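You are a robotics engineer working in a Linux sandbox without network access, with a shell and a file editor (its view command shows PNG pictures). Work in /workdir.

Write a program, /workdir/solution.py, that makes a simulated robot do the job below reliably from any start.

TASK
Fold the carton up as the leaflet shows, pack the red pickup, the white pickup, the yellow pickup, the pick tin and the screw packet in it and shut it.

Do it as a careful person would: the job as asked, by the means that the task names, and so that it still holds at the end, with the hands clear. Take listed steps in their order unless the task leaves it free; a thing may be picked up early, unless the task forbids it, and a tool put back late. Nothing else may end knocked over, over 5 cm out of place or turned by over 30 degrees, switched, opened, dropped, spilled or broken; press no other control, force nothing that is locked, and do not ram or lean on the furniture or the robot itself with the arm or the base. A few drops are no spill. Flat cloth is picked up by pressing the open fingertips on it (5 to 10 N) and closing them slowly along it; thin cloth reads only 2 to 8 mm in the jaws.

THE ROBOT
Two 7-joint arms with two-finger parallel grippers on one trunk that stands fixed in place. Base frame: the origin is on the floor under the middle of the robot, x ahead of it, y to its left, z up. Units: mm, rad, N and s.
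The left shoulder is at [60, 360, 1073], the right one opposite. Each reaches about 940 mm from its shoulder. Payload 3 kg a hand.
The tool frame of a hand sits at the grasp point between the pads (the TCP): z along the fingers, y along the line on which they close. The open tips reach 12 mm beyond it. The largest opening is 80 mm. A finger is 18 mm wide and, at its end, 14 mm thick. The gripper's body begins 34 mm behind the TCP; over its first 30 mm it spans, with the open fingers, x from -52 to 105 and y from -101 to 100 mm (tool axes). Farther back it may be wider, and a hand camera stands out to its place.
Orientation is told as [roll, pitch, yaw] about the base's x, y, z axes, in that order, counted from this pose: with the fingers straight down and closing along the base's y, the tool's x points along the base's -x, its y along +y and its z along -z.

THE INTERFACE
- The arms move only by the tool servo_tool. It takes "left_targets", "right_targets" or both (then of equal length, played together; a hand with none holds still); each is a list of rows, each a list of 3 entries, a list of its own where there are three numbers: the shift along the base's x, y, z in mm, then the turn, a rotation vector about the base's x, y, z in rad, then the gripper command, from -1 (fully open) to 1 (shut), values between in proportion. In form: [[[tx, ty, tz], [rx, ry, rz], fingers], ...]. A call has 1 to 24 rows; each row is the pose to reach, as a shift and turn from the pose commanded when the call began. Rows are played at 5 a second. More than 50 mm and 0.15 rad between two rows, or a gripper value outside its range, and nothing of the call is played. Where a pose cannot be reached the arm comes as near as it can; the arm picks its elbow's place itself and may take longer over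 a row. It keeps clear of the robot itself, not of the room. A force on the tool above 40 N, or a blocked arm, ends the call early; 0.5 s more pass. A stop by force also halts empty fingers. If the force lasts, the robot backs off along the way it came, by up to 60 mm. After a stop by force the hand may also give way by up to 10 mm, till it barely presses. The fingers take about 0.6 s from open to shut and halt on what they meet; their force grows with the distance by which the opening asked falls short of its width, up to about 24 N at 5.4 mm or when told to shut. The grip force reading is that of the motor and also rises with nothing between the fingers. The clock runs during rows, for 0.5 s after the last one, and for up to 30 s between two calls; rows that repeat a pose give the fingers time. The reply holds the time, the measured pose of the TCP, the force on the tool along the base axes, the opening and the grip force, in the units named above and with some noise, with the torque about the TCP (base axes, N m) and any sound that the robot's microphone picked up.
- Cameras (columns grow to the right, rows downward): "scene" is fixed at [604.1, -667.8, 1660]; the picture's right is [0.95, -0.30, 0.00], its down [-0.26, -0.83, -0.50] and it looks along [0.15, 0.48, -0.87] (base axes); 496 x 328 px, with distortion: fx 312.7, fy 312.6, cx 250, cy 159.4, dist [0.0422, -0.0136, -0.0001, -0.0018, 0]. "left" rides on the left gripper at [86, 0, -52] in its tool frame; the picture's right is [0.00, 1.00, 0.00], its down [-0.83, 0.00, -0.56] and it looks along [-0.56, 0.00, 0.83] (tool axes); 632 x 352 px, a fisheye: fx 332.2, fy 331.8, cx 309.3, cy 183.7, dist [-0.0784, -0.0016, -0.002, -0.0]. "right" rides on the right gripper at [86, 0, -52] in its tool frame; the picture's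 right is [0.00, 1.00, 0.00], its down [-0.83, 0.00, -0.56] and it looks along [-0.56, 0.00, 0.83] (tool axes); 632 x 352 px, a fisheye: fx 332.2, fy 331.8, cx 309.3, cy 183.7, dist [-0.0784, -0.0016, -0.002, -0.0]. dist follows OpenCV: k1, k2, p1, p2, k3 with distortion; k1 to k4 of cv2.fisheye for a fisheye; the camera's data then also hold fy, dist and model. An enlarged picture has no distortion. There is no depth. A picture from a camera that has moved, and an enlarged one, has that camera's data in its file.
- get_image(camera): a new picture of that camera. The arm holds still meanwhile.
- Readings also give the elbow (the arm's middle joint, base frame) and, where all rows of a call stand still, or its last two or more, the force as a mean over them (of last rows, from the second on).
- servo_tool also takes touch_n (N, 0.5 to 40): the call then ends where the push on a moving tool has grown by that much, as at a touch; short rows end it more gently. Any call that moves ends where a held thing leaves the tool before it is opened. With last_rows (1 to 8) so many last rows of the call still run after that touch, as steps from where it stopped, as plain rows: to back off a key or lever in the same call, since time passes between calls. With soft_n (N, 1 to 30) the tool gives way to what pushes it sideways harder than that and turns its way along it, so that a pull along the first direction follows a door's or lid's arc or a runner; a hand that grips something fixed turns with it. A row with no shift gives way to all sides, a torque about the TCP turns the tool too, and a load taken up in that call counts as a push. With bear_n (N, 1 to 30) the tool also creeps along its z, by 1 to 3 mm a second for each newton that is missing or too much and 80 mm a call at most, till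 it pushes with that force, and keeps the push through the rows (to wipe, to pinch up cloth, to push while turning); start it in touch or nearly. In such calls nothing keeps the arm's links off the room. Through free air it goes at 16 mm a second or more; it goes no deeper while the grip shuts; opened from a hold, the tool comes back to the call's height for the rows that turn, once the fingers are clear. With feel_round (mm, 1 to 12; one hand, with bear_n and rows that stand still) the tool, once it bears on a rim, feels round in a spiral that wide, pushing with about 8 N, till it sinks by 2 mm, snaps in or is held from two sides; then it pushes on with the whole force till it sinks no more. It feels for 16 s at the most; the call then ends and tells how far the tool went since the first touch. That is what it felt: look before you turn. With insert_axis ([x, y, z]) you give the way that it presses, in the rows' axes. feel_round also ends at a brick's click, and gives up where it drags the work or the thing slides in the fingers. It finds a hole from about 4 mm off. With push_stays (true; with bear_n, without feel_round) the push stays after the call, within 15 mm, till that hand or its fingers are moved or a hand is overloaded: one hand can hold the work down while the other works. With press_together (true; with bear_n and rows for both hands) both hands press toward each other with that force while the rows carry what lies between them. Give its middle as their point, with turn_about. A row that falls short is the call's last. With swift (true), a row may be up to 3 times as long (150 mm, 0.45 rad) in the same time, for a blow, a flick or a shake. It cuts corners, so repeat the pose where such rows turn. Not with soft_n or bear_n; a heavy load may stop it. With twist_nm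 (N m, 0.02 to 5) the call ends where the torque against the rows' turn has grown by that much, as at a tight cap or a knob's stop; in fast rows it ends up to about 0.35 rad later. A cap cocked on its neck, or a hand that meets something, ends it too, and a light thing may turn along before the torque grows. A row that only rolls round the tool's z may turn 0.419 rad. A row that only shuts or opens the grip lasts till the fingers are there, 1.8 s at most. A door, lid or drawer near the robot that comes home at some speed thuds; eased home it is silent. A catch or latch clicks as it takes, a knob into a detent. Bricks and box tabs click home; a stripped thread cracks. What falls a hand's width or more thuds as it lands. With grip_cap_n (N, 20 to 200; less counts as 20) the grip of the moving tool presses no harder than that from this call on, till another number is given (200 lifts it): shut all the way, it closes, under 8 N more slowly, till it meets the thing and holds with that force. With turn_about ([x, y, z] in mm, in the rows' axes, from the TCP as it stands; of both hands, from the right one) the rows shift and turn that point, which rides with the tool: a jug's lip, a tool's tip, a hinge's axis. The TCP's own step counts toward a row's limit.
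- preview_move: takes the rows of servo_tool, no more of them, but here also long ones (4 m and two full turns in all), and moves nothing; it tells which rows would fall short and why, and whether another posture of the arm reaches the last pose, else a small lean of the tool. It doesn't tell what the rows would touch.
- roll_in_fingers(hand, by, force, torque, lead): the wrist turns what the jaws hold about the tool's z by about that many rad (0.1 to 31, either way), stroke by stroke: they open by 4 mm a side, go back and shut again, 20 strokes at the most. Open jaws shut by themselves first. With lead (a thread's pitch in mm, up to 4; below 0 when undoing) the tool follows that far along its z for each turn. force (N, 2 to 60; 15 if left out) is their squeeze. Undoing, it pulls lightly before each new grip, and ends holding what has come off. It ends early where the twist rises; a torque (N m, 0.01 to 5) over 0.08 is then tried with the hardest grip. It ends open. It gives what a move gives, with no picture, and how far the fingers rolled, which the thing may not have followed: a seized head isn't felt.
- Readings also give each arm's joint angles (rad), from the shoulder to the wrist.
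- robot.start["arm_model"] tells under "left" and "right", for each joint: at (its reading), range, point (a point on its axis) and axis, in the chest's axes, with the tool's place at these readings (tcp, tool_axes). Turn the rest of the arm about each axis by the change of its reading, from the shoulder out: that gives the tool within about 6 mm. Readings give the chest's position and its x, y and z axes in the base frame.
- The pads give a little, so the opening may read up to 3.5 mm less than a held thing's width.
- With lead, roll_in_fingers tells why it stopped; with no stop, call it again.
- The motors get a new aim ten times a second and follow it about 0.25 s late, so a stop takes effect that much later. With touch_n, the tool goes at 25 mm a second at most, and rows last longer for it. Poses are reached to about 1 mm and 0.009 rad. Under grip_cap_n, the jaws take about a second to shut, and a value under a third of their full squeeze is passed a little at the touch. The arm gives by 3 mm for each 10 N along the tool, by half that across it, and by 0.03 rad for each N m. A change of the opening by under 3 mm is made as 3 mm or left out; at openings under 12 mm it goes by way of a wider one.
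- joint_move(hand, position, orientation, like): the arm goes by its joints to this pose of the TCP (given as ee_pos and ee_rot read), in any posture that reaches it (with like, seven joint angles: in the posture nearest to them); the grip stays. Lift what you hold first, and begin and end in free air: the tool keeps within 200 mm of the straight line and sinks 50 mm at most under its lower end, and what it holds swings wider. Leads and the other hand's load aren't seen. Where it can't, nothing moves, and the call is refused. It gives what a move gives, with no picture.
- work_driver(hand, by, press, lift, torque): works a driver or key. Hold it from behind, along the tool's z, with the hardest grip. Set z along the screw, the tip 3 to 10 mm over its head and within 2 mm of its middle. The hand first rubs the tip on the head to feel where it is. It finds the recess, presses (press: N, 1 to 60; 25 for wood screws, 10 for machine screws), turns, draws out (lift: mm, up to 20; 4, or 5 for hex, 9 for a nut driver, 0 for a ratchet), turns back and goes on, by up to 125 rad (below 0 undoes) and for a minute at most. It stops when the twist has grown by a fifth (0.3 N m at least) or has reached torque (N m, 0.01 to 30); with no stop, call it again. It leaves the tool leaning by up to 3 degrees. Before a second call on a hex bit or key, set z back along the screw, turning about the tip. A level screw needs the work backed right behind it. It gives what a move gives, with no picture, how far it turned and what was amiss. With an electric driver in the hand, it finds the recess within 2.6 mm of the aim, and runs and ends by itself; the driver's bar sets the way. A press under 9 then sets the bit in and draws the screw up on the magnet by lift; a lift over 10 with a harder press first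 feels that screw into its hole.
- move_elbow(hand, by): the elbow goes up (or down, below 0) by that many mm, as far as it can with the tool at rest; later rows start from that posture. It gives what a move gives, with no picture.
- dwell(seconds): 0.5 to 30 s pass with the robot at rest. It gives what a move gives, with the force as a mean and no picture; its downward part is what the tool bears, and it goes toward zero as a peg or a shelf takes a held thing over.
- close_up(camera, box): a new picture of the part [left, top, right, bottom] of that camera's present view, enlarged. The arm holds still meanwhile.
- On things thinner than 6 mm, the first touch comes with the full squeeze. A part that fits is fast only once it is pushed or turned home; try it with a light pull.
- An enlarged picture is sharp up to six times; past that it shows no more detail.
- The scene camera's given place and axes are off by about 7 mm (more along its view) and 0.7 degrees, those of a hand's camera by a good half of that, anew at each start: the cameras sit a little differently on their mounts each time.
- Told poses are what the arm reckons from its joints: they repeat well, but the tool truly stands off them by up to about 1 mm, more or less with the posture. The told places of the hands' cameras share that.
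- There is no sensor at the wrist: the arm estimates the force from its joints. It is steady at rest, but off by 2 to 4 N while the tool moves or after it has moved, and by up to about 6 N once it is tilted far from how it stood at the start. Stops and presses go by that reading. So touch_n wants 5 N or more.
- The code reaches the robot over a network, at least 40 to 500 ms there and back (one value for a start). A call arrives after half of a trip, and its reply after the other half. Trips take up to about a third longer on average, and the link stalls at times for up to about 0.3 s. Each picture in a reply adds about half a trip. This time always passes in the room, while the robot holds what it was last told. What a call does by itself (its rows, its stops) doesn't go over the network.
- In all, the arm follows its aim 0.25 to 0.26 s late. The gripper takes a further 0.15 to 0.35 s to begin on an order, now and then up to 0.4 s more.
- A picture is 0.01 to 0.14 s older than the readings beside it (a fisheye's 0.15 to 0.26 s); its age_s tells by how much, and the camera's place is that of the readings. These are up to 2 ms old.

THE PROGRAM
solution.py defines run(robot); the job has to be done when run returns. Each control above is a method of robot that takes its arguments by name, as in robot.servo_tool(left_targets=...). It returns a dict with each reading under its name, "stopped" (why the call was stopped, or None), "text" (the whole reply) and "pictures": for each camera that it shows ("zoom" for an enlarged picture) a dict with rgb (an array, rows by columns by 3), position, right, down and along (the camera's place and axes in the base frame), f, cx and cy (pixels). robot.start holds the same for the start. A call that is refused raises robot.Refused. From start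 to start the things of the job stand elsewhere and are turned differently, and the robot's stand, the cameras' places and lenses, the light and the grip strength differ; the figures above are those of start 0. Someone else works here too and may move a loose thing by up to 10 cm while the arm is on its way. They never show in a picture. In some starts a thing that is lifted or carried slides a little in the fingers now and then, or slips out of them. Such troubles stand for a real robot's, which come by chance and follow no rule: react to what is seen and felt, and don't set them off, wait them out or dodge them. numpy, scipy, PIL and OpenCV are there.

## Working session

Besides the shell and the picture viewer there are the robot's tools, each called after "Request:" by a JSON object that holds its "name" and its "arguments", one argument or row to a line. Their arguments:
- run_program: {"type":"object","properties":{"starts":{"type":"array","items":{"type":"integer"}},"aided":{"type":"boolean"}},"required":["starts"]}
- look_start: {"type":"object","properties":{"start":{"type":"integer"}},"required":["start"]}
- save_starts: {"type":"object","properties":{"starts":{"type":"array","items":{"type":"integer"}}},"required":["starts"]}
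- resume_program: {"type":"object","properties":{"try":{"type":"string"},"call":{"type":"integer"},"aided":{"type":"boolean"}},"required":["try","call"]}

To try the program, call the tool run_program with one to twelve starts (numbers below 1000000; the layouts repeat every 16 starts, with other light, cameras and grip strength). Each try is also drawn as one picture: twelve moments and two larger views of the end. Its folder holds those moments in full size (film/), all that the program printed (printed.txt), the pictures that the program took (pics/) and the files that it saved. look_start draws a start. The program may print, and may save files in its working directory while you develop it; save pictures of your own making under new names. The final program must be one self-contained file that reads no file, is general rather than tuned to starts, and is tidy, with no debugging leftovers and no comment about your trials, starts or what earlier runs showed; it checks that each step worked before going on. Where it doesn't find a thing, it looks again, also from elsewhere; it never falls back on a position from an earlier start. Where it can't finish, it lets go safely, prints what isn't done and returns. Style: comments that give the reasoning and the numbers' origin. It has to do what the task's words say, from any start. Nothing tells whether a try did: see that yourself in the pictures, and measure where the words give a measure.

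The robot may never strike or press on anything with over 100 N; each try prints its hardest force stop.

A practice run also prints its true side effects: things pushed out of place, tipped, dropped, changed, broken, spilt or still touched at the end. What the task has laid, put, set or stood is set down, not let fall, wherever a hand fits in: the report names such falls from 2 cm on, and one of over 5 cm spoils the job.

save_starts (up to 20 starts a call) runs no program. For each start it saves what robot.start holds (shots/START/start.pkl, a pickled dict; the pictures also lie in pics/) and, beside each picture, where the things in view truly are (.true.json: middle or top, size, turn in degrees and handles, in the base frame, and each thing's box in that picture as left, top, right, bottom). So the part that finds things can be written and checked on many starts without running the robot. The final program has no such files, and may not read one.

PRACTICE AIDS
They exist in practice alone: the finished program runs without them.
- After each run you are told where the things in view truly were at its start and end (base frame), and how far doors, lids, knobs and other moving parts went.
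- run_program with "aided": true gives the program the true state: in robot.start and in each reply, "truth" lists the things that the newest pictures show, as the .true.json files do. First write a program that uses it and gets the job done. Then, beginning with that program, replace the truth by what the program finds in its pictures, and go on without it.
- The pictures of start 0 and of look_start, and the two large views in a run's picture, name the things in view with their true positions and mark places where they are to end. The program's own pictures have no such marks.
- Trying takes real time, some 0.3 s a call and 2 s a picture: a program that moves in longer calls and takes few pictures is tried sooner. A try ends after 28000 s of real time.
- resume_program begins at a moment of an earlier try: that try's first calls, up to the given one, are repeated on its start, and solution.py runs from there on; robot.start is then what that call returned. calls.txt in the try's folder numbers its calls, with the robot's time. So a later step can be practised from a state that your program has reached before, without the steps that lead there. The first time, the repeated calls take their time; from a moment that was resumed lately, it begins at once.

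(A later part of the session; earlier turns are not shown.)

```bash
cd /workdir && cat src/f_tray.py src/z_dev.py; cat mk pr.sh dr
```

```text
class TrayFolder(Bench):
    """Steps 2 to 6 of the leaflet.

    A crease that is held for some seconds springs back to about 0.66 of its angle less 12 degrees,
    so each panel is bent well past where it is to stand.
    """

    LOOKS = {RIGHT: ((0, -100, 150), (90, 0, -15)), LEFT: ((0, 150, 150), (-90, 0, 5))}

    # Ways to hold the blank down: hand, point, tool angles, opening. Two fingers far apart keep it from turning.
    ON_INNER_WALL = LEFT, (0, 163, CARD), (-90, 0, 13), OPEN
    ON_BACK_WALL = RIGHT, (0, -124, CARD), (90, 0, -15), OPEN
    ON_BASE = RIGHT, (25, -50, CARD), (90, -10, -9), 0      # leaning, its body fits inside one side and over the other

    def look_held(self, hold, scans):
        """Have the blank held down in this way, and look at it with the hand that is free to work."""
        holder, point, angles, opening = hold
        hand = LEFT if holder == RIGHT else RIGHT
        if self.pressing.get(holder) != point:
            for busy in list(self.pressing):
                self.lift_off(busy, 100)
            self.hands.travel(hand, self.carton.place(*self.LOOKS[hand][0]), self.axes(*self.LOOKS[hand][1]), OPEN,
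                              self.height(110))
            if hold == self.ON_BASE:    # with its elbow out, the right wrist leaves room for the left hand
                self.hands.travel(RIGHT, self.carton.place(*point) + UP * 130, self.axes(*angles), 0, self.height(110))
                self.hands.swing_elbow(RIGHT, 0.7 - self.hands.reading['right_joint angles'][2])
            self.press(holder, point, self.axes(*angles), opening, 25)
        sides = [('side', s) for s in (NEAR, FAR) if self.carton['side', s] > 10]
        self.observe(hand, *self.LOOKS[hand], scans, [side for side in sides if side not in scans])

    def stands(self, hold, crease, least):
        self.look_held(hold, {crease: (-14, 104)})
        return self.carton[crease] >= least

    # -- step 2: the sides

    def at_side(self, s, y, axes, angle, overlap, push):
        """The TCP that has the fingers against a side's edge at this angle, reaching `overlap` past that edge."""
        out = s * self.carton.axes[:, 0]
        lean = math.degrees(math.asin(axes[:, 2] @ out))
        tip = (self.carton.place(s * HALF, y, CARD / 2) + 49 * swing(out, UP, angle)
               + CARD / 2 * swing(out, UP, angle - 90) - overlap * swing(out, UP, max(angle, 90 + lean))
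               + push * swing(out, UP, max(180, angle + 90)))
        return tip - leading(axes, -out - UP / 2), axes

    def start_far_side(self, attempt):
        """No finger gets under card that lies flat, but pushed against its edge, friction takes it up."""
        axes, push = self.axes(180, 0, -15), (9, 7, 10, 9)[attempt]
        start, _ = self.at_side(FAR, 62, axes, 0, 0, -6)
        self.hands.travel(RIGHT, start + UP * 25, axes, 0, self.height(80))
        rise = [to(*self.at_side(FAR, 62, axes, a, max(0, a - 25) * 0.12, push * min(1, 1.3 - a / 90)), mm=2.5)
                for a in np.linspace(0, 62, 10)[1:]]
        clear = rise[-1][0] + self.carton.axes[:, 0] * 30 + UP * 5
        self.hands.go(RIGHT, to(start + UP * 6, mm=15), to(start - UP * 0.9, mm=1.5),
                      to(*self.at_side(FAR, 62, axes, 0, 0.7, push), mm=2, wait=0.4), *rise,
                      to(clear, mm=6), to(clear + UP * 50))

    def fold_side(self, s):
        """Bend a side as far as its ears allow (140 degrees), which leaves it standing at about 80."""
        def pose(angle, push):
            # The near side hangs over the table's edge, and a finger that leans out wedges under it a little.
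            # The wrist can't lean more than this so close to the robot.
            flat = np.interp(angle, (10, 45), (1, 0)) if s == NEAR else 0
            return self.at_side(s, 45, self.axes(90, -11 * flat, -18), angle, 9 + 4 * flat, push + 3 * flat)

        now = self.carton['side', s]
        self.hands.travel(RIGHT, *pose(now, -13), 0, self.height(100))
        back = [to(*pose(a, 0), mm=10) for a in np.linspace(156, 76, 6)]
        self.hands.go(RIGHT, *[to(*pose(a, 2), mm=4, deg=3) for a in np.linspace(now, 156, 16)], to(wait=3), *back,
                      to(back[-1][0] + UP * 50 + self.carton.axes[:, 0] * s * 5))
        self.carton['side', s] = 80

    def fold_sides(self):
        def started():
            self.press(LEFT, (-35, 70, CARD), self.axes(-90, -8, 18), 0, 24)
            self.observe(RIGHT, (110, 0, 130), (180, 0, -15), {('side', FAR): (0, 60)})
            return self.carton['side', FAR] > 10

        self.achieve('lifting the far side', started, self.start_far_side, tries=4)
        for s in (FAR, NEAR):
            self.achieve('folding a side up', lambda: self.stands(self.ON_INNER_WALL, ('side', s), 78),
                         lambda _: self.fold_side(s))

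    # -- step 3: the ears

    def fold_ear(self, hand, axes, ear, height):
        """Sweep an ear round its upright crease with the side of the shut fingers."""
        s, end = ear[1], 1 if ear[0] == 'front ear' else -1
        crease = self.carton.place(s * 91, FRONT_EAR if end > 0 else BACK_EAR, 0)
        straight, inward = end * self.carton.axes[:, 1], -s * self.carton.axes[:, 0]
        corners = np.array([axes @ vec(x, y, z) for x in (-HALF_FINGER, HALF_FINGER)
                            for y in (-FINGER, FINGER) for z in (-5, TIP)])

        def tcp(angle, gap=0):
            way = swing(straight, inward, angle + 90)
            share = np.exp(corners @ way / 1.5)         # the corner that touches, changing over smoothly
            touching = share @ corners / share.sum()
            touching += way * ((corners @ way).max() - touching @ way)
            # Past square the finger slides up and toward the crease, or the ear's corner jams on the base.
            point = (crease + swing(straight, inward, angle) * np.interp(angle, (40, 90, 140), (45, 33, 38))
                     - way * (gap + CARD / 2) - touching)
            tip = self.height(np.interp(angle, (40, 100, 108, 135), (height - 8, height + 4, height + 4, height - 12)))
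            return vec(*point[:2], tip - leading(axes, -UP)[2])

        now = self.carton[ear] - 6
        self.hands.travel(hand, tcp(now, 14), axes, 0, self.height(100))
        most = 140 if end > 0 else 134      # a back ear is pinched square later; more here would bend the side out
        self.hands.go(hand, *[to(tcp(a), mm=7) for a in np.linspace(now, most, 19)], to(wait=3),
                      *[to(tcp(a), mm=10) for a in np.linspace(most, 56, 7)], to(tcp(56) + UP * 55))
        self.carton[ear] = 76

    def fold_ears(self):
        # At the far front ear the hand is turned so that its body passes the right hand, and leans to reach.
        for hand, s, end, angles, height in ((RIGHT, NEAR, -1, (90,), 25), (RIGHT, FAR, -1, (90,), 25),
                                             (LEFT, FAR, 1, (135, -12, 13), 29), (LEFT, NEAR, 1, (-90, 0, 10), 25)):
            ear = ('front ear' if end > 0 else 'back ear', s)
            hold = self.ON_BACK_WALL if hand == LEFT else self.ON_INNER_WALL
            self.achieve('folding an ear in', lambda: self.stands(hold, ear, 62),
                         lambda _: self.fold_ear(hand, self.axes(*angles), ear, height))

    # -- steps 4 to 6: the front wall, its top and the inner wall

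    def start_front(self, _):
        """Hook the leaning fingers under the corner that hangs over the table's edge and raise the three panels."""
        axes = self.axes(-90, -40, 0)
        x, _, yaw = self.on_table()
        tip_x = min(-69, (170 * sin(yaw) - x) / cos(yaw) - 6)       # 6 mm short of the table
        if tip_x < -78:
            raise Trouble('the front wall no longer hangs over the edge')
        rise = (tip_x + 82) / math.tan(math.radians(40))            # from the tip up to where the card's edge rests

        def tcp(angle, radius, x=tip_x, below=0):
            return (self.carton.place(x, HALF + radius * cos(angle), radius * sin(angle) - rise - below)
                    - axes @ vec(-HALF_FINGER, FINGER, TIP))

        self.hands.travel(LEFT, tcp(0, 84, -112, 9), axes, 0, self.height(100))
        self.hands.go(LEFT, to(tcp(0, 84, below=9), mm=8), to(tcp(0, 84), mm=3),
                      *[to(tcp(a, 84 - a / 12), mm=5) for a in np.linspace(0, 68, 9)[1:]], to(wait=2),
                      *[to(tcp(a, 84), mm=10) for a in (55, 40, 25, 14)], to(tcp(14, 84, -112), mm=10),
                      to(tcp(14, 84, -112) + UP * 70))
        self.carton.update(front=26, top=8, inner=3)

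    def roll_front(self, _):
        """One finger raises the wall and lays its top over; then the other comes round outside and they pinch."""
        def finger(y, z, axes, opening=40, x=-35, corner=(0, FINGER / 2)):
            tcp = self.carton.place(x, y, z) - axes @ vec(corner[0], -opening / 2 - corner[1], TIP)
            return tcp, axes, opening

        def under_end(*angles):
            a, b, c = np.cumsum(angles)
            return (vec(0, HALF + 9, 0.5) + WALL * swing(EY, UP, a) + 6 * swing(EY, UP, b) + 49 * swing(EY, UP, c)
                    + CARD / 2 * swing(EY, UP, c - 90) - 10 * swing(EY, UP, max(c, 90)))[1:]

        axes = self.axes(-90, -11, 10)
        now = [self.carton[name] for name in ('front', 'top', 'inner')]
        stages = [now] + [k for k in ((35, 22, 8), (49, 30, 10), (60, 30, 10), (70, 30, 8), (80, 28, 8), (87, 28, 8))
                          if sum(k) > sum(now) + 5]
        y, z = under_end(*now)
        self.hands.travel(LEFT, *finger(y + 10, z, axes), self.height(130))
        self.hands.go(LEFT, *[to(*finger(*under_end(*k), axes), mm=5) for k in stages])
        self.report('curl')
        # Pressed close to its creases, the wall's top bears on the ears and so draws the sides upright.
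        for y, z in ((67, 77), (66, 66), (66, 57), (66, 49)):
            self.hands.go(LEFT, to(*finger(y, z, axes), mm=4))
            self.report(z)
        pivot = dict(x=-42, corner=(HALF_FINGER, FINGER))
        self.hands.go(LEFT, to(*finger(60, 50, axes, **pivot), mm=4), to(*finger(43, 52, axes, **pivot), mm=4))
        self.lift_off(RIGHT, 20)
        self.hands.go(RIGHT, to(self.carton.place(20, -120, 150)))
        self.hands.go(LEFT, *[to(*finger(43, 52, self.axes(-90 * t, -8 - 3 * t, 10 * t * t), **pivot), mm=8, deg=6)
                              for t in np.linspace(1, 0, 10)])
        self.report('pivot')
        axes = self.axes(0, -5, 0)
        for y, z, opening in ((49, 43, 40), (49, 35, 40), (51, 28, 33), (55, 22, 28), (55, 14, 28)):
            self.hands.go(LEFT, to(*finger(y, z, axes, opening, x=-33), mm=3))
            self.report(z)
        tcp, _, _ = finger(72, 11, axes, 9, x=-33)
        self.hands.go(LEFT, to(tcp, opening=0, mm=3, wait=0.8))
        self.report('shut')
        for rock in (-7, 5, -7):        # rocking walks the tabs over the base; three layers of card are 9 mm
            if self.hands.width(LEFT) < 11:
                break
            self.hands.go(LEFT, to(axes=turn(self.carton.axes[:, 0] * rock) @ axes, deg=1.7), to(axes=axes, deg=1.7))
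            self.report(f'rock {rock}')
        # The palm presses the wall's top down, so that the tabs drop into their slots.
        self.hands.go(LEFT, to(tcp - UP * 10, mm=2))
        self.report('press')
        self.hands.go(LEFT, to(opening=13, wait=0.4), to(tcp - UP * 18, mm=2))
        self.report('press more')
        self.hands.go(LEFT, to(tcp, mm=4), to(opening=40, wait=0.4), to(tcp + UP * 70, mm=25))
        self.carton.update(front=90, top=88, inner=92)

    def fold_front(self):
        chain = {'front': (0, 100), 'top': (0, 100), 'inner': (0, 100)}
        ends = [('side', NEAR), ('side', FAR), ('front ear', NEAR), ('front ear', FAR)]

        def started():
            self.look_held(self.ON_BASE, chain)
            return self.carton['front'] > 12

        self.achieve('lifting the front wall', started, self.start_front)
        self.roll_front(0)
        self.carton.update(dict.fromkeys(ends, 89))
        self.observe(LEFT, *self.LOOKS[LEFT], chain, ends)


# ================================================================ dev harness
import pickle, glob, copy, time
import sys,os; sys.path.insert(0,'/workdir'); import coll
QS=0; CL=12; TRACE={}
TN={'front':'front wall','top':'wall top','inner':'inner wall','back':'back wall','lid':'lid','flap':'lid flap'}
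for _s,_n in((NEAR,'right'),(FAR,'left')): TN.update({('side',_s):_n+' side',('front ear',_s):_n+' front ear',('back ear',_s):_n+' back ear',('wing',_s):_n+' lid wing'})
def short(k): return k[:2].upper() if isinstance(k,str) else ''.join(w[0] for w in k[0].split()).upper()+'nf'[k[1]>0]
def qs(r): return ' '.join(h[0].upper()+'['+' '.join('%.2f'%v for v in r[h+'_joint angles'])+']' for h in(LEFT,RIGHT))
def trace(fn,step,keys): TRACE[fn]=step,[k for n in keys.split() for k in TN if short(k)==n]
class Spy:
    def __init__(s,robot): s._r=robot; s.start=robot.start; s.Refused=robot.Refused; s.n=0; s.cl=99; s.w=[]; s.truth={}; s.fresh=set(); s.eat(robot.start)
    def eat(s,r):
        T=[t for t in r.get('truth') or [] if 'centre' in t]
        if T: s.fresh={t['name'] for t in T}
        for t in T: s.truth[t['name']]=t
        if r.get('stopped') and 'asked' not in r['stopped']: print('   STOP',r['stopped'][:110])
        for l in r.get('text','').split('\n'):
            if 'out of reach' in l or 'heard' in l or 'leant' in l: print('   NOTE',l[:170].replace('out of reach, approached as far as the arm can','short'),*([qs(r)] if 'reach' in l else []))
        if s.n and 'left_joint angles' in r:
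            cl=coll.clear(np.array(r['left_joint angles']),r['left_grip_width'],np.array(r['right_joint angles']),r['right_grip_width'])
            if cl[0]<CL and abs(cl[0]-s.cl)>3: print('   near',s.n,*cl)
            s.cl=cl[0]
            w=[h for h in(LEFT,RIGHT) if abs(r[h+'_joint angles'][2])>1.1 or abs(r[h+'_joint angles'][4])>2.3]
            if w!=s.w: s.w=w; print('   wound',s.n,w,qs(r))
        return r
    def __getattr__(s,k):
        f=getattr(s._r,k)
        def g(**kw): s.n+=1; return s.eat(f(**kw))
        return g
def true_carton(spy):
    T=spy.truth
    if 'carton' not in T: return None
    c=T['carton']; d=Carton.flat(*c['centre'][:2],740,wrap(c['yaw']-180))
    for k,n in TN.items():
        if 'carton '+n in T: d[k]=T['carton '+n].get('now',0)
    return d
def dev(Base):
    class Dev(Base):
        show=()
        def __init__(s,robot): s.spy=Spy(robot); s.data=[]; s.saved={}; s.seen=[]; super().__init__(s.spy); s.hook()
        def hook(s):
            H=s.hands; tg=H.together
            def together(paths,**o):
                import traceback
                w=[f.name for f in traceback.extract_stack()]; k=next((k for k in TRACE if k in w and 'travel' not in w),None)
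                if not k or o: return tg(paths,**o)
                step,keys=TRACE[k]; n=len(next(iter(paths.values())))
                for i in range(0,n,step):
                    tg({h:l[i:i+step] for h,l in paths.items()}); s.report(f'{k[:5]}{min(i+step,n)}',list(paths)[-1],keys)
            H.together=together
        def report(s,tag,hand=LEFT,keys=('front','top','inner',('side',NEAR),('side',FAR),('front ear',NEAR),('front ear',FAR))):
            t=true_carton(s.spy); f=lambda v:' '.join('%.0f'%x for x in v)
            print('  ',tag,f'e[{f(s.hands.lag(hand))}] F[{f(s.hands.force(hand))}] w{s.hands.width(hand):.0f}',*([f'{short(k)}{t[k]:.0f}' for k in keys]+['d',f([t[k]-s.carton[k] for k in('x','y','yaw')])] if t else []))
        def view(s,hand):
            v=super().view(hand); s.seen.append(v); return v
        def observe(s,hand,point,angles,scans=(),loose=()):
            prior=Carton(s.carton); s.seen=[]
            try: v=super().observe(hand,point,angles,scans,loose)
            finally:
                t=true_carton(s.spy); s.data.append(dict(hand=hand,pics=[x.picture for x in s.seen],mount=dict(s.mount[hand]),mat=s.mat[hand],prior=dict(prior),scans=dict(scans),loose=list(loose),got=dict(s.carton),true=t and dict(t),stage=s.stage))
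                pickle.dump(s.data[-1],open('obs%04d.pkl'%s.spy.n,'wb')); s.data.clear()
            c=s.carton; q=fit_carton([v],c,{'x':.01},reaches=(3,))[1]
            print(f'  see{s.spy.n} {hand[0]} q{q:.2f} {c["x"]:.0f} {c["y"]:.0f} {c["yaw"]:.1f}',*(['err',*['%.1f'%(c[k]-t[k]) for k in('x','y','yaw')]] if t else []),*[f'{short(k)}{c[k]:.0f}'+(f'/{t[k]:.0f}' if t else '') for k in [*scans,*loose]],*([qs(s.hands.reading)] if QS else []))
            return v
        def state(s):
            d={k:v for k,v in s.__dict__.items() if k not in('robot','hands','spy','data','saved','seen')}
            d={k:(('C',dict(v)) if isinstance(v,Carton) else v) for k,v in d.items()}
            return copy.deepcopy((d,s.hands.tcp,s.hands.axes,s.hands.opening,s.hands.clicks,s.spy.truth,s.spy.n))
        def key(s): r=s.hands.reading; return (r['clock'],*r['left_ee_pos'],*r['right_ee_pos'])
        def restore(s):
            k0=np.array(s.key()); ds=lambda k:np.linalg.norm((k-k0)*[.3,1,1,1,1,1,1])
            for f in sorted(glob.glob('/workdir/runs/*/ckpt.pkl'),reverse=True):
                D=pickle.load(open(f,'rb')); k=min(D,key=ds)
                if ds(k)<1.2:
                    d,s.hands.tcp,s.hands.axes,s.hands.opening,s.hands.clicks,tr,s.spy.n=D[k]; s.spy.truth={**tr,**s.spy.truth}
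                    s.__dict__.update({k:(Carton(v[1]) if isinstance(v,tuple) and v[0]=='C' else v) for k,v in d.items()}); s.pressing=s.pressing if isinstance(s.pressing,dict) else {h:(0,163,CARD) for h in s.pressing}; print('restored',f[14:-9],s.stage); return s.stage
            raise SystemExit('no checkpoint')
        def stages(s,names):
            names=names.split()
            if s.hands.reading['clock']>0: names=names[names.index(s.restore()):]
            for n in names:
                s.stage=n; s.saved[s.key()]=s.state(); pickle.dump(s.saved,open('ckpt.pkl','wb')); print(f'== {n} call {s.spy.n} t{s.hands.reading["clock"]:.0f}')
                if n=='end': break
                try: getattr(s,n)()
                except Trouble as t: print('TROUBLE',t); break
                if n=='survey': print('   z %.2f'%s.carton['z'],'front %.0f %.1f'%(s.front['x'],s.front['yaw']),'room %.0f'%s.room,[round(float(v),1) for v in s.mount[RIGHT].values()])
                if n=='calibrate_left': print('  ',[round(float(v),1) for v in s.mount[LEFT].values()])
    return Dev
#!/bin/bash
# mk Class "stages"
cd /workdir; cat src/[a-x]_*.py src/z_dev.py > solution.py
cat >> solution.py <<F
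def run(robot):
    ${3:-pass}
    j=dev($1)(robot); j.stages("$2")
    pickle.dump(0,open('done.pkl','wb')); print('-'*2400)
F
#!/bin/bash
# pr.sh [from-pattern] [width] : logs of the newest run(s)
n=$(ls -d /workdir/runs/* | tail -1 | xargs basename | cut -c1-3); n=${R:-$n}
for d in /workdir/runs/${n}_start${S:-*}; do echo "## $(basename $d)"; grep -v '^[.-]*$' $d/printed.txt | sed -n "/${1:-.}/,\$p" | cut -c1-${2:-150}; done
#!/bin/bash
# dr Class "stages" "x y yaw room"...
c=$1; st=$2; shift 2; i=0; for a in "$@"; do python dry2.py $c "$st" $a > /tmp/dr$i 2>&1 & i=$((i+1)); done; wait; for k in $(seq 0 $((i-1))); do cat /tmp/dr$k; done
```

```bash
cd /workdir && cat src/c_vision.py
```

```text
# ---------------------------------------------------------------- seeing

# How far a hand's camera may sit off its told place and axes: as stated, with more along its view.
MOUNT = {'right': 4, 'down': 4, 'along': 10, 'pitch': 0.5, 'pan': 0.5, 'roll': 0.5}
CARD_REDNESS = 0.14     # (R-G)/(R+G) of card less that of the green mat, in light and shade alike


def tints(rgb):
    """Red against green and blue against green; as ratios they don't change in shadows."""
    red, green, blue = np.moveaxis(rgb, -1, 0)
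    return np.stack([(red - green) / (red + green + 4), (blue - green) / (blue + green + 4)], -1)


def mat_tint(rgb):
    """The commonest greenish tint of a picture of the table: the mat, with this camera's colour cast."""
    smooth = cv2.blur(rgb.astype(np.float32), (7, 7))
    tint = tints(smooth)[smooth.sum(2) > 90]
    tint = tint[(tint[:, 0] < 0) & (tint[:, 1] < 0.04)]
    if len(tint) < 2000:
        raise Trouble('the green mat is not in view')
    counts, bounds = np.histogram(tint[:, 0], 40, (-0.2, 0))
    return np.median(tint[abs(tint[:, 0] - bounds[counts.argmax()]) < 0.015], 0)


def sample(image, pixels):
    """The image's values at these pixels (any shape by 2), interpolated; 0 outside."""
    pixels = np.clip(pixels, -9, 9999).astype(np.float32)
    grid = pixels.reshape(len(pixels), -1, 2)
    values = cv2.remap(image, grid[..., 0], grid[..., 1], cv2.INTER_LINEAR)
    return values.reshape(pixels.shape[:-1] + image.shape[2:])


class View:
    """A picture of a hand's camera. `mount` is how that camera sits off its told place, in its own axes."""

    def __init__(self, picture, mount, mat):
        self.picture, self.mount = picture, mount
        self.rgb = cv2.GaussianBlur(picture['rgb'].astype(np.float32), (0, 0), 0.7)
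        self.tint = (tints(self.rgb) - mat).astype(np.float32)
        self.redness = self.tint[..., 0] / CARD_REDNESS         # 0 on the mat, 1 on card
        self.light = np.log(self.rgb.sum(2) + 30)
        rows, columns = np.indices(self.light.shape)
        inside = np.hypot(columns - picture['cx'], rows - picture['cy']) < 0.9 * picture['f']  # the lens's circle
        inside[:3] = inside[-3:] = inside[:, :3] = inside[:, -3:] = False
        self.valid = inside.astype(np.float32)

    def camera(self):
        shift, twist = np.split(vec(*(self.mount[name] for name in MOUNT)), 2)
        told = np.array([self.picture[name] for name in ('right', 'down', 'along')]).T
        return self.picture['position'] + told @ shift, told @ turn(twist)

    def project(self, points):
        """The pixels of these points, by the cv2.fisheye model."""
        eye, axes = self.camera()
        local = (points - eye) @ axes
        aside = np.maximum(np.hypot(local[..., 0], local[..., 1]), 1e-9)
        angle = np.minimum(np.arctan2(aside, local[..., 2]), 1.5)
        spread = angle * np.polyval([*self.picture['dist'][::-1], 1], angle ** 2) / aside
        focal = vec(self.picture['f'], self.picture['fy'])
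        return local[..., :2] * spread[..., None] * focal + (self.picture['cx'], self.picture['cy'])

    def cardness(self, points):
        """1 where the picture shows card at these points, -1 on the mat, 0 for grey and outside the picture."""
        pixels = self.project(points)
        return np.clip(3 * sample(self.redness, pixels) - 1.5, -1, 1) * sample(self.valid, pixels)

    def shows_mat(self, points):
        """Which points show the bare mat, and which lie in the picture at all."""
        pixels = self.project(points)
        tint = sample(cv2.blur(self.tint, (3, 3)), pixels)
        return np.linalg.norm(tint, axis=-1) < 0.045, sample(self.valid, pixels) > 0.99


def table_grid(x, y, z, step):
    """Points of a level plane; rows go with y and columns with x."""
    xs, ys = np.meshgrid(np.arange(*x, step), np.arange(*y, step))
    return np.stack([xs, ys, np.full_like(xs, z, float)], -1)


def search_carton(view, carton, yaws, reach):
    """Slide and turn the carton's outline over a top view of the table; the best place and its score (1 at most)."""
    step = 4.0
    origin = carton.place(0, 0, CARD)
    patch = table_grid((-400, 401), (-400, 401), 0, step) + origin
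    covered = np.isfinite(carton.first_hit(view.camera()[0], patch.reshape(-1, 3))).reshape(patch.shape[:2])
    rim = (cv2.dilate(covered.astype(np.uint8), np.ones((13, 13))) > 0) & ~covered
    # The rim counts as much as the inside, so that the wooden floor, red like card all over, scores nothing.
    pattern = (covered / covered.sum() - rim / rim.sum()).astype(np.float32) / 2
    span = 400 + step * round(reach / step)
    top = view.cardness(table_grid((-span, span + 1), (-span, span + 1), 0, step) + origin)
    best = (-1, carton)
    for yaw in yaws:
        turned = cv2.warpAffine(pattern, cv2.getRotationMatrix2D((100, 100), -float(yaw), 1), pattern.shape)
        _, score, _, (column, row) = cv2.minMaxLoc(cv2.matchTemplate(top, turned, cv2.TM_CCORR))
        if score > best[0]:
            best = score, carton.changed({'x': carton['x'] + column * step + 400 - span,
                                          'y': carton['y'] + row * step + 400 - span,
                                          'yaw': wrap(carton['yaw'] + yaw)})
    return best[1], best[0]


class Edges:
    """The edges that the carton should show in a view, and where the picture has them."""

    def __init__(self, view, carton):
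        self.view = view
        eye = view.camera()[0]
        axes, shifts = carton.frames()
        unfolded = (EDGE_NEIGHBOUR >= 0) & ((axes[EDGE_PANEL, :, 2] * axes[EDGE_NEIGHBOUR, :, 2]).sum(1) > cos(20))
        axes, shifts = axes[EDGE_PANEL], shifts[EDGE_PANEL]
        middle = np.einsum('nij,nj->ni', axes, EDGE_POINT) + shifts
        out, face, sight = np.einsum('nij,nj->ni', axes, EDGE_OUT), axes[..., 2], unit(eye - middle)
        # Of the two long corners of a cut edge, the outline is the one that lies farther out as seen from here.
        depth = -np.sign((out * sight).sum(1) * (face * sight).sum(1)) * CARD / 2
        point = middle + face * depth[:, None]
        along = np.cross(face, out)
        aside = unit(np.cross(along, sight))
        aside *= np.sign((aside * (out + face * depth[:, None] * 0.1)).sum(1))[:, None]
        distance = np.linalg.norm(eye - middle, axis=1)
        before, behind = np.split((carton.first_hit(eye, np.vstack([middle, point + 3 * aside])) - 1)
                                  * np.tile(distance, 2), 2)
        pixel = view.project(point)
        tangent = unit(view.project(point + along) - pixel + 1e-9)
        normal = tangent[:, ::-1] * (1, -1)
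        normal *= np.sign((normal * (view.project(point + aside) - pixel)).sum(1))[:, None]
        # Keep what isn't hidden and has either the table or clearly more distant card behind it.
        keep = ((before > -5) & (behind > 8) & (sample(view.valid, pixel) > 0.99)
                & (abs((along * sight).sum(1)) < 0.95) & ~unfolded)
        self.panel, self.point = EDGE_PANEL[keep], (EDGE_POINT + UP * depth[:, None])[keep]
        self.pixel, self.normal, self.tangent = pixel[keep], normal[keep], tangent[keep]
        self.outline = np.isinf(behind[keep])

    def strengths(self, offsets):
        """How much like an edge the picture is at these offsets (pixels) along each normal, about 0 to 1."""
        if not len(self.panel):
            return np.zeros((0, len(offsets)))
        line = self.pixel[:, None] + self.normal[:, None] * offsets[:, None]
        line = line[:, :, None] + self.tangent[:, None, None] * vec(-2, 0, 2)[:, None]
        across = 1.5 * self.normal[:, None, None]

        def drop(image):
            return (sample(image, line - across) - sample(image, line + across)).mean(2)

        # Against the mat the change of tint is sure. Against wood or other card there is only that of shade.
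        reddish = np.minimum(*(sample(self.view.redness, line + side).mean(2) for side in (-across, across))) > 0.65
        shade = np.minimum(abs(drop(self.view.light)) * 1.5, 0.6) * reddish
        strength = np.maximum(drop(self.view.redness) * (self.outline[:, None] & ~reddish), shade)
        return strength * (sample(self.view.valid, line).min(2) > 0.99)

    def find(self, reach):
        """Look up to `reach` pixels to both sides for the picture's edge; near ones are preferred."""
        offsets = np.arange(-reach - 1, reach + 1.1, 0.5)
        strength = self.strengths(offsets)
        peak = np.zeros_like(strength)
        peak[:, 1:-1] = strength[:, 1:-1] * (strength[:, 1:-1] >= np.maximum(strength[:, :-2], strength[:, 2:]))
        at = (peak * np.exp(-0.5 * (offsets / reach) ** 2)).argmax(1)
        height = peak[np.arange(len(at)), at]
        top = np.maximum(strength - 0.6 * height[:, None], 0) * (abs(offsets - offsets[at, None]) <= 2)
        self.offset = (top * offsets).sum(1) / (top.sum(1) + 1e-9)
        on_mat = sample(self.view.redness, (self.pixel + self.normal * (self.offset[:, None] + 3))[:, None])[:, 0] < 0.3
        self.weight = np.clip((height - 0.15) * 2.5, 0, 1) * np.where(on_mat, 1, 0.2)

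    def misfit(self, frames):
        """How far (pixels) the edges of a carton with these panel frames lie off the found ones."""
        axes, shifts = frames
        point = np.einsum('nij,nj->ni', axes[self.panel], self.point) + shifts[self.panel]
        return ((self.view.project(point) - self.pixel) * self.normal).sum(1) - self.offset


def fit_carton(views, carton, spreads, mounts=(), reaches=(14, 8, 4, 3), ignore=()):
    """Fit the carton to its edges in the views.

    `spreads` names the values that may change, each with how far off it is likely to be. The camera mounts
    in `mounts` are fitted too, in place; the panels beyond the creases in `ignore` are left out.
    Returns the carton and the share of its outline that was found.
    """
    carton = Carton(carton)
    free = [(carton, name, carton[name], spread) for name, spread in spreads.items()]
    free += [(mount, name, 0, spread) for mount in mounts for name, spread in MOUNT.items()]
    stiffness = np.array([spread ** -2.0 for *_, spread in free])

    def misfit():
        frames = carton.frames()
        return np.concatenate([e.misfit(frames) for e in edges])

    for reach in reaches:
        edges = [Edges(view, carton) for view in views]
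        for e in edges:
            e.find(reach)
        weight = np.concatenate([e.weight * ~np.isin(e.panel, panels_beyond(ignore)) for e in edges])
        now, slopes = misfit(), []
        for owner, name, *_ in free:
            owner[name] += 0.05
            slopes.append((misfit() - now) / 0.05)
            owner[name] -= 0.05
        slopes = np.array(slopes).T
        off_prior = np.array([owner[name] - prior for owner, name, prior, _ in free])
        change = np.zeros(len(free))
        for scale in np.linspace(reach, reach / 5, 6):      # wrong matches lose their weight step by step
            trust = weight / (1 + ((now + slopes @ change) / scale) ** 2) ** 2
            change = -np.linalg.solve(slopes.T * trust @ slopes + np.diag(stiffness),
                                      slopes.T @ (trust * now) + stiffness * off_prior)
        for (owner, name, *_), step in zip(free, change):
            owner[name] += step
    found = ((abs(misfit()) < 2) & (weight > 0.04))[np.concatenate([e.outline for e in edges])]
    return carton, found.sum() / max(len(found), 30)


def scan_crease(views, carton, crease, angles):
    """The angle, of those given, at which the edges of this crease's panels match the views best."""
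    scores = []
    for angle in angles:
        score = 0
        for view in views:
            edges = Edges(view, carton.changed({crease: angle}))
            strength = np.minimum(edges.strengths(vec(-2, -1, 0, 1, 2)).max(1), 0.5)
            score += (strength - 0.12)[np.isin(edges.panel, panels_beyond([crease]))].sum()     # grain: up to 0.12
        scores.append(score)
    return float(angles[int(np.argmax(scores))])


def table_front(views, z):
    """The table's front edge: its x at y = 0 and how far it is turned.

    It is found where the mat begins; the wooden border round the mat is 24 mm wide.
    """
    grid = table_grid((420, 760), (-640, 60), z, 2.0)
    points = []
    for view in views:
        mat, seen = view.shows_mat(grid)
        mat = cv2.morphologyEx((mat & seen).astype(np.uint8), cv2.MORPH_OPEN, np.ones((5, 3)))
        wood = view.cardness(grid) > 0.5
        for row, column in enumerate(mat.argmax(1)):
            if column > 6 and wood[row, column - 5:column - 2].all():
                points.append(grid[row, column, :2] - (1, 0))
    if len(points) < 60:
        raise Trouble("the table's front edge is not in view")
    x, y = np.array(points).T
    # Where the blank covers the border the mat seems to begin farther out, so take the line that most rows share.
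    lines = [(slope, middle) for slope in np.arange(-0.3, 0.3, 0.01) for middle in np.arange(440, 720, 2.0)]
    slope, middle = max(lines, key=lambda k: np.sum(abs(x - k[1] - k[0] * y) < 3) - np.sum(x - k[1] - k[0] * y < -6))
    near = abs(x - middle - slope * y) < 4
    slope, middle = np.polyfit(y[near], x[near], 1)
    return middle - 24, -math.degrees(math.atan(slope))
```

```bash
cd /workdir && cat p3.py p4.py
```

```text
EX=A(1,0,0)
def e3(t): return A(0,-cos(t),sin(t))
def lidpt(bw,l,s): return A(0,-86.5,1.5)+49.5*e3(bw)+s*e3(bw+l)
def tool(z,y): return np.array([np.cross(y,z),y,z]).T
def clamp(b,x=-20,F=24):
    c,C,W=frame(b); R=C@ori(0); p=W(x,83.5,7.9+12.6)
    b.go(L,A(*p[:2],max(b.p[L][2],810)),R,G(30)); b.go(L,p+UP*6,v=15); b.go(L,g=G(13)); b.go(L,p-UP*F*.6,v=2); b.go(L,g=1); s2(b,L,'clamp')
def drag(b,to):
    c,C,W=frame(b); R=C@ori(0,-5); q=A(-50,83.5,27)
    b.go(L,W(*q)+UP*45,R,G(30)); b.go(L,W(*q),v=15); b.go(L,g=1)
    b.go(L,A(*to,740)+q,ori(0,-5),v=15); s2(b,L,'dragged'); b.go(L,g=G(30)); b.go(L,b.p[L]+A(25,0,3),ori(0,-15)); b.go(L,g=1)
def tilter(b):
    c,C,W=frame(b); p0,R0_=b.p[L],b.R[L]; E=W(0,88,0); X=C[:,0]
    return lambda a:(E+rv(-X*math.radians(a))@(p0-E),rv(-X*math.radians(a))@R0_,1)
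def take_flap(b):
    c,C,W=frame(b); tilt=tilter(b)
    R=C@ori(0,0,-60); p=W(25,-310,124)
    b.go(Rt,p+A(0,-70,60),R,-1)
    b.play({L:[tilt(a) for a in(5,10,15,20)]},w=.04)
    b.go(Rt,p+A(0,-70,0)); b.go(Rt,p,v=15); b.go(Rt,g=1); s2(b,Rt,'grip')
    def at(bw,l,lf): return W(*(lidpt(bw,l,162)+34*e3(bw+l+lf)+25*EX)),C@ori(0,0,bw+l+lf-90),1
    k0=(8,8,24); b.play({L:[tilt(0)],Rt:[at(*k0)]},v=8,w=.04); s2(b,Rt,'flat')
    for k in ((3,3,90),(3,3,104)): b.play({Rt:[at(*x) for x in np.linspace(k0,k,7)]},v=15); k0=k; s2(b,Rt,f'{k} BW{bw(b)}')
    b.note(b.r.dwell(seconds=3))
    b.play({Rt:[at(*x) for x in np.linspace(k0,(0,2,56),7)]},v=15)
    b.go(Rt,g=G(20)); b.go(Rt,b.p[Rt]-b.R[Rt][:,2]*50); s2(b,Rt,'rest')
def fork(b,h,H,u,n,R,r,t0,t1,gap=12,hold=3):
    """finger A folds the panel about the hinge through H (fingertip level) from u toward n; finger B backs the other panel"""
    def at(t,back=0):
        d=u*cos(t)+n*sin(t); m=-u*sin(t)+n*cos(t)
        K=d*r-m*(1.5+back); ku,kn=K@u,K@n-13.6*np.interp(t,[80,100],[1,0])
        w=kn+1.5+np.interp(t,[100,125],[gap,0])
        return H+u*(ku+9*(1-abs(R[:,2]@u)))+n*(kn-w/2)-R[:,2]*12.6,R,G(w)
    p,_,g=at(t0,6); b.go(h,p-R[:,2]*60,R,g); b.go(h,p,v=20)
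    b.play({h:[at(t) for t in np.linspace(t0,125,9)]},v=6); s2(b,h,'125')
    b.play({h:[at(t) for t in np.linspace(125,t1,5)[1:]]},v=4)
    b.note(b.r.dwell(seconds=hold)); s2(b,h,'dw')
    b.play({h:[at(t) for t in np.linspace(t1,80,7)[1:]]},v=8); b.go(h,b.p[h]-R[:,2]*60); s2(b,h,'rest')
def bw(b):
    T=b.truth; c,C,W=frame(b); q=C.T@(A(*T['carton lid']['centre'])-c); l=T['carton lid']['now']
    return round(min(np.arange(-10,100),key=lambda a:np.linalg.norm(lidpt(a,l,81)-q)))
def lid_up(b):
    c,C,W=frame(b); tilt=tilter(b); R=C@ori(90,0,-45); o=R@A(-9,0,12.6)
    at=lambda y,z:(W(20,y,z)-o,R,1)
    b.go(Rt,*at(-360,110)); b.go(Rt,*at(-360,60))
    b.play({L:[tilt(a) for a in(5,10,15,20)]},w=.04); b.go(Rt,*at(-266,85),v=20); s2(b,Rt,'under')
    b.play({L:[tilt(0)],Rt:[at(-252,100)]},v=8,w=.04); s2(b,Rt,f'flat BW{bw(b)}')
def back_up(b):
    c,C,W=frame(b); R=C@ori(90,0,-45); o=R@A(-9,0,12.6)
    at=lambda q:(W(*q+20*EX)-o,R,1)
    for k in((35,8),(55,8),(75,10),(88,14)):
        b.go(Rt,*at(lidpt(*k,145)-1.5*e3(sum(k)+90)),v=12); s2(b,Rt,f'{k} BW{bw(b)}')
    b.note(b.r.dwell(seconds=3)); b.look('scene')
    b.play({Rt:[at(lidpt(*k,145)) for k in((85,10),(65,5),(45,3),(28,3))]},v=20); s2(b,Rt,f'rest BW{bw(b)}')
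    b.go(Rt,b.p[Rt]-R[:,2]*50)
def press(b,F=26):
    c,C,W=frame(b); p=W(-10,83.5,7.9+12.6)
    b.go(L,g=G(20)); b.go(L,p+UP*8,C@ori(0),v=5); b.go(L,g=G(13)); b.go(L,p-UP*F*.6,v=2); b.go(L,g=1); s2(b,L,'clamp')
def lid_frame(b):
    c,C,W=frame(b); a=bw(b); l=b.truth['carton lid']['now']; t=a+l
    return C,t,C@e3(t),C@e3(t+90),(lambda x,s:W(*(lidpt(a,l,s)+x*EX)))
def wing(b,sg):
    C,t,e,n,P=lid_frame(b); u=sg*C[:,0]; H=P(sg*82,131); h=Rt
    def at(a,r=33): return H+(u*cos(a)+n*sin(a))*r+e*12.6,C@ori(90-sg*(90-a),0,t-90)
    p,R=at(0); b.go(h,p+e*70,R,G(60)); b.go(h,p,v=20); b.go(h,g=1); s2(b,h,'grip'); sq(b,h)
    b.play({h:[at(a) for a in np.linspace(0,130,14)]},w=.1); b.note(b.r.dwell(seconds=2)); s2(b,h,f'130 BW{bw(b)}')
    b.play({h:[at(a) for a in np.linspace(130,72,7)]},w=.1); b.go(h,g=G(20)); b.go(h,b.p[h]+e*60); s2(b,h,f'rest BW{bw(b)}')
def wing2(b,sg,F=158):
    c,C,W=frame(b); u=sg*C[:,0]; h=Rt; a0=bw(b); t0=a0+b.truth['carton lid']['now']
    def at(a,t,back=0):
        r=np.interp(a,[70,120],[35,30])
        PA=r*A(cos(a),sin(a))+(1.5+back)*A(sin(a),-cos(a)); PB=A(min(-20,PA[0]),-1.5)
        d=PA-PB; w=np.linalg.norm(d); al=math.degrees(math.atan2(*d))
        M=(PA+PB)/2+9*A(cos(al),-sin(al)); a1=a0+(t-t0)*.6
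        return W(*(lidpt(a1,t-a1,143)+sg*82*EX))+u*M[0]+C@e3(t+90)*M[1],C@ori(90+sg*(90-al),0,t-90),G(w)
    p,R,g=at(60,t0-8,4); b.go(h,p-R[:,2]*50,R,g); b.go(h,p,v=20); t=t0+25
    b.go(h,*at(60,t,4),v=15); s2(b,h,f'pre BW{bw(b)}')
    for k in((60,90),(90,120),(120,F)): b.play({h:[at(a,t) for a in np.linspace(*k,5)[1:]]},v=5); s2(b,h,f'{k[1]}')
    b.note(b.r.dwell(seconds=3))
    b.play({h:[at(130,t),at(110,t),at(85,t,3),at(85,t0,3)]},v=12); b.go(h,b.p[h]-b.R[h][:,2]*50); s2(b,h,f'rest BW{bw(b)}')
def slide(b,to,yaw=0):
    """left hand (pinching) moves the tray"""
    c,C,W=frame(b); q=C.T@(b.p[L]-c); Q=C.T@b.R[L]
    b.truth['carton']={**b.truth['carton'],'centre':[*to,741],'yaw':yaw+180}
    b.go(L,A(*to,740)+Rz(yaw)@q,Rz(yaw)@Q,v=15,w=.05); s2(b,L,'slid')
def twist(b,sg,c,C,T,sag=6,be=25,F=110):
    h=Rt; Q=C@Rx(-T); E=c+C@A(0,88,0); e=Q@e3(-sag); n=Q@e3(90-sag); u=sg*C[:,0]
    H=E+Q@(lidpt(-sag,0,0)+A(sg*82,-88,0))
    def at(a):
        d=u*cos(a)+n*sin(a); z=-(e*cos(be)+d*sin(be)); x=-sg*(d*cos(be)-e*sin(be))
        return H+e*135+d*33,np.array([x,np.cross(z,x),z]).T
    p,R=at(0); b.go(h,p-R[:,2]*50+UP*30,R,G(70)); b.go(h,p,v=20); b.go(h,g=1); s2(b,h,'grip'); sq(b,h)
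    for k in((0,60),(60,90),(90,F)): b.play({h:[at(a) for a in np.linspace(*k,5)[1:]]},w=.1); s2(b,h,f'{k[1]}')
    b.note(b.r.dwell(seconds=2)); b.look('scene')
    b.play({h:[at(a) for a in np.linspace(F,58,5)]},w=.1); b.go(h,g=G(30)); b.go(h,b.p[h]-b.R[h][:,2]*60); s2(b,h,f'rest'); sq(b,h)
def crush(b,h,H,u,Lf,R0_,f0,f1,hold=3):
    """flat fingertip on the panel's edge, along its arc"""
    def at(a,pre):
        R=rv(np.cross(UP,u)*math.radians(np.interp(a,[55,115],[30,0])))@R0_
        return H+UP*1.5+(Lf-pre)*d2(u,a)+UP*np.interp(a,[90,160,178],[0,1.5,2])+d2(u,a-90)*np.interp(a,[120,160],[2,0])-R[:,2]*12.6,R
    p,R=at(f0,-6); b.go(h,p+UP*60,R,1); b.go(h,p,v=20); b.go(h,*at(f0,2),v=2); s2(b,h,'on')
    for k in((f0,90),(90,120),(120,f1)): b.play({h:[at(a,np.interp(a,[f0,f0+12,110,140],[2,5,5,2])) for a in np.linspace(*k,6)[1:]]},v=4); s2(b,h,f'{k[1]}')
    b.note(b.r.dwell(seconds=hold)); s2(b,h,'dw')
    b.play({h:[at(a,0) for a in np.linspace(f1,125,4)[1:]]+[(at(125,0)[0]+UP*15,)]},v=6); b.go(h,b.p[h]+UP*50); s2(b,h,'rest')
def repinch(b,q=A(-50,83.5,44),lean=-10):
    c,C,W=frame(b); b.go(L,g=G(30)); b.go(L,W(*q),C@ori(0,lean),v=10); b.go(L,g=1); s2(b,L,'pinch')
def steady(b,F=10):
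    c,C,W=frame(b); R=C@ori(-90,0,28); p=W(-10,88,52.5)-R@A(-3,0,12.6)
    b.go(L,g=G(30)); b.go(L,b.p[L]+UP*45); b.go(L,p+UP*30,R,-1); b.go(L,p+UP*5,v=15); b.go(L,p-UP*F*.6,v=2); s2(b,L,'steady')
def shut(b):
    c,C,W=frame(b); tell=lambda k:s2(b,Rt,f'{k} BW{bw(b)}')
    def at(a,l,s=140,yaw=90,lean=None):
        R=C@ori(yaw,0,lean or np.interp(a+l,[100,150],[-45,-30])); n=C@e3(a+l+90)
        return W(*lidpt(a,l,s))-n*1.5-corner(R,n),R,1
    p,R,g=at(28,3); b.go(Rt,p-R[:,2]*50,R,g)
    b.play({Rt:[at(*k) for k in((28,3),(35,8),(55,8),(75,10),(88,14),(90,28),(90,40))]},v=10); tell('50')
    free(b,L,5); b.go(L,W(0,150,90),C@ori(-90,0,35),-1); tell('left off')
    b.play({Rt:[at(*k) for k in((90,48),(89,58))]},v=5); tell('33')
    b.play({Rt:[at(*k) for k in((86,66,120,60,-25),(85,71,95,30,-20),(84,74,72,0,-15))]},v=8); tell('slid')
def tuck(b,depth=66):
    c,C,W=frame(b); tell=lambda k:s2(b,Rt,f'{k} BW{bw(b)}')
    def at(phi,w,lean,a=84,s=66):
        R=C@ori(0,0,-lean); n=C@e3(270-phi)
        return W(*lidpt(a,180-a-phi,s))-n*1.5-R@A(0,w/2,12.6),R,G(w)
    b.play({Rt:[at(22,w,22) for w in(0,20,40,60,78)]},v=6); tell('open')
    b.play({Rt:[at(20,78,32)]},w=.04); b.play({Rt:[at(18,71,32)]},v=3); tell('fork'); b.look(L)
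    R=C@ori(-90,0,35); edge=lambda y,z:(W(0,y,z)-R@A(-9,0,12.6),R,-1)
    b.go(L,*edge(112,87),v=20)
    for k in((95,85),(80,74),(70,66),(depth,65)): b.go(L,*edge(*k),v=3); s2(b,L,f'{k} BW{bw(b)}')
    b.look(L)
    b.play({Rt:[at(14.5,71,32)],L:[edge(depth+1,65)]},v=1.5); tell('14.5')
    b.play({Rt:[at(11.5,71,32)],L:[edge(depth+8,65)]},v=1.5); tell('11.5')
    b.go(L,*edge(100,70),v=4); b.go(L,*edge(140,85)); b.look(L); tell('left off')
    for phi in(6,1,-2,-5): b.play({Rt:[at(phi,71,32,86)]},v=2); tell(phi)
    b.go(Rt,b.p[Rt]+A(0,-4,8),v=2); tell('ease'); b.go(Rt,b.p[Rt]+A(0,-10,60),v=10); tell('off')
    for i in range(2): b.note(b.r.dwell(seconds=20)); b.look(L); tell('wait')
ITEMS={'pick tin':(47,16,(25,-50)),'screw packet':(36,16,(-38,-48)),'red pickup':(20,17,(42,20)),'white pickup':(20,17,(0,20)),'yellow pickup':(20,17,(-42,20))}
def pack(b,n):
    w,hgt,slot=ITEMS[n]; h=L; T=b.truth[n]; p=A(*T['centre'][:2],749+6+12.6); yaw=T['yaw']%180-180 if n!='pick tin' else -90
    r=np.linalg.norm((p-SH[L])[:2])
    if r>800:
        d=A(-sin(yaw),cos(yaw),0); R=ori(yaw-90,*(-d[:2]*28)); at=lambda k,z:(A(*p[:2],749+z)+d*k-corner(R,-UP,30),R,G(30))
        b.go(h,*at(26,70)); b.go(h,*at(26,3),v=15); b.go(h,*at(26-(r-790)-12,3),v=5); b.go(h,b.p[h]+d*5+UP*60); b.look(L); print(n,T['centre'],'->',b.truth[n]['centre'],b.truth[n]['yaw'],b.truth[n]['tilt'])
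        T=b.truth[n]; p=A(*T['centre'][:2],749+6+12.6); yaw=T['yaw']%180-180
    R=ori(yaw); b.go(h,p+UP*62,R,G(w+20)); b.go(h,p,v=15); b.go(h,g=1); b.go(h,p+UP*2); f0=b.note(b.r.dwell(seconds=1))['left_contact_force']
    b.go(h,p+UP*62,v=15); f1=b.note(b.r.dwell(seconds=1))['left_contact_force']; print(n,'w',b.last['left_grip_width'],f0,f1)
    c,C,W=frame(b); q=W(*slot,3+6+12.6); lean=np.interp(np.linalg.norm((q-SH[L])[:2]),[800,830],[0,14]); R=C@ori(-90,0,lean); q=q+UP*(1+lean*.35)
    b.go(h,q+UP*66,R,v=30); b.go(h,q+UP*8,v=15); b.go(h,q,v=3); s2(b,h,'down'); b.go(h,g=G(w+7)); b.go(h,q+UP*66,v=15); b.look(L)
    print('   at',(C.T@(A(*b.truth[n]['centre'])-frame(b)[0])).round(),b.truth[n]['yaw'],b.truth[n]['tilt'])
```

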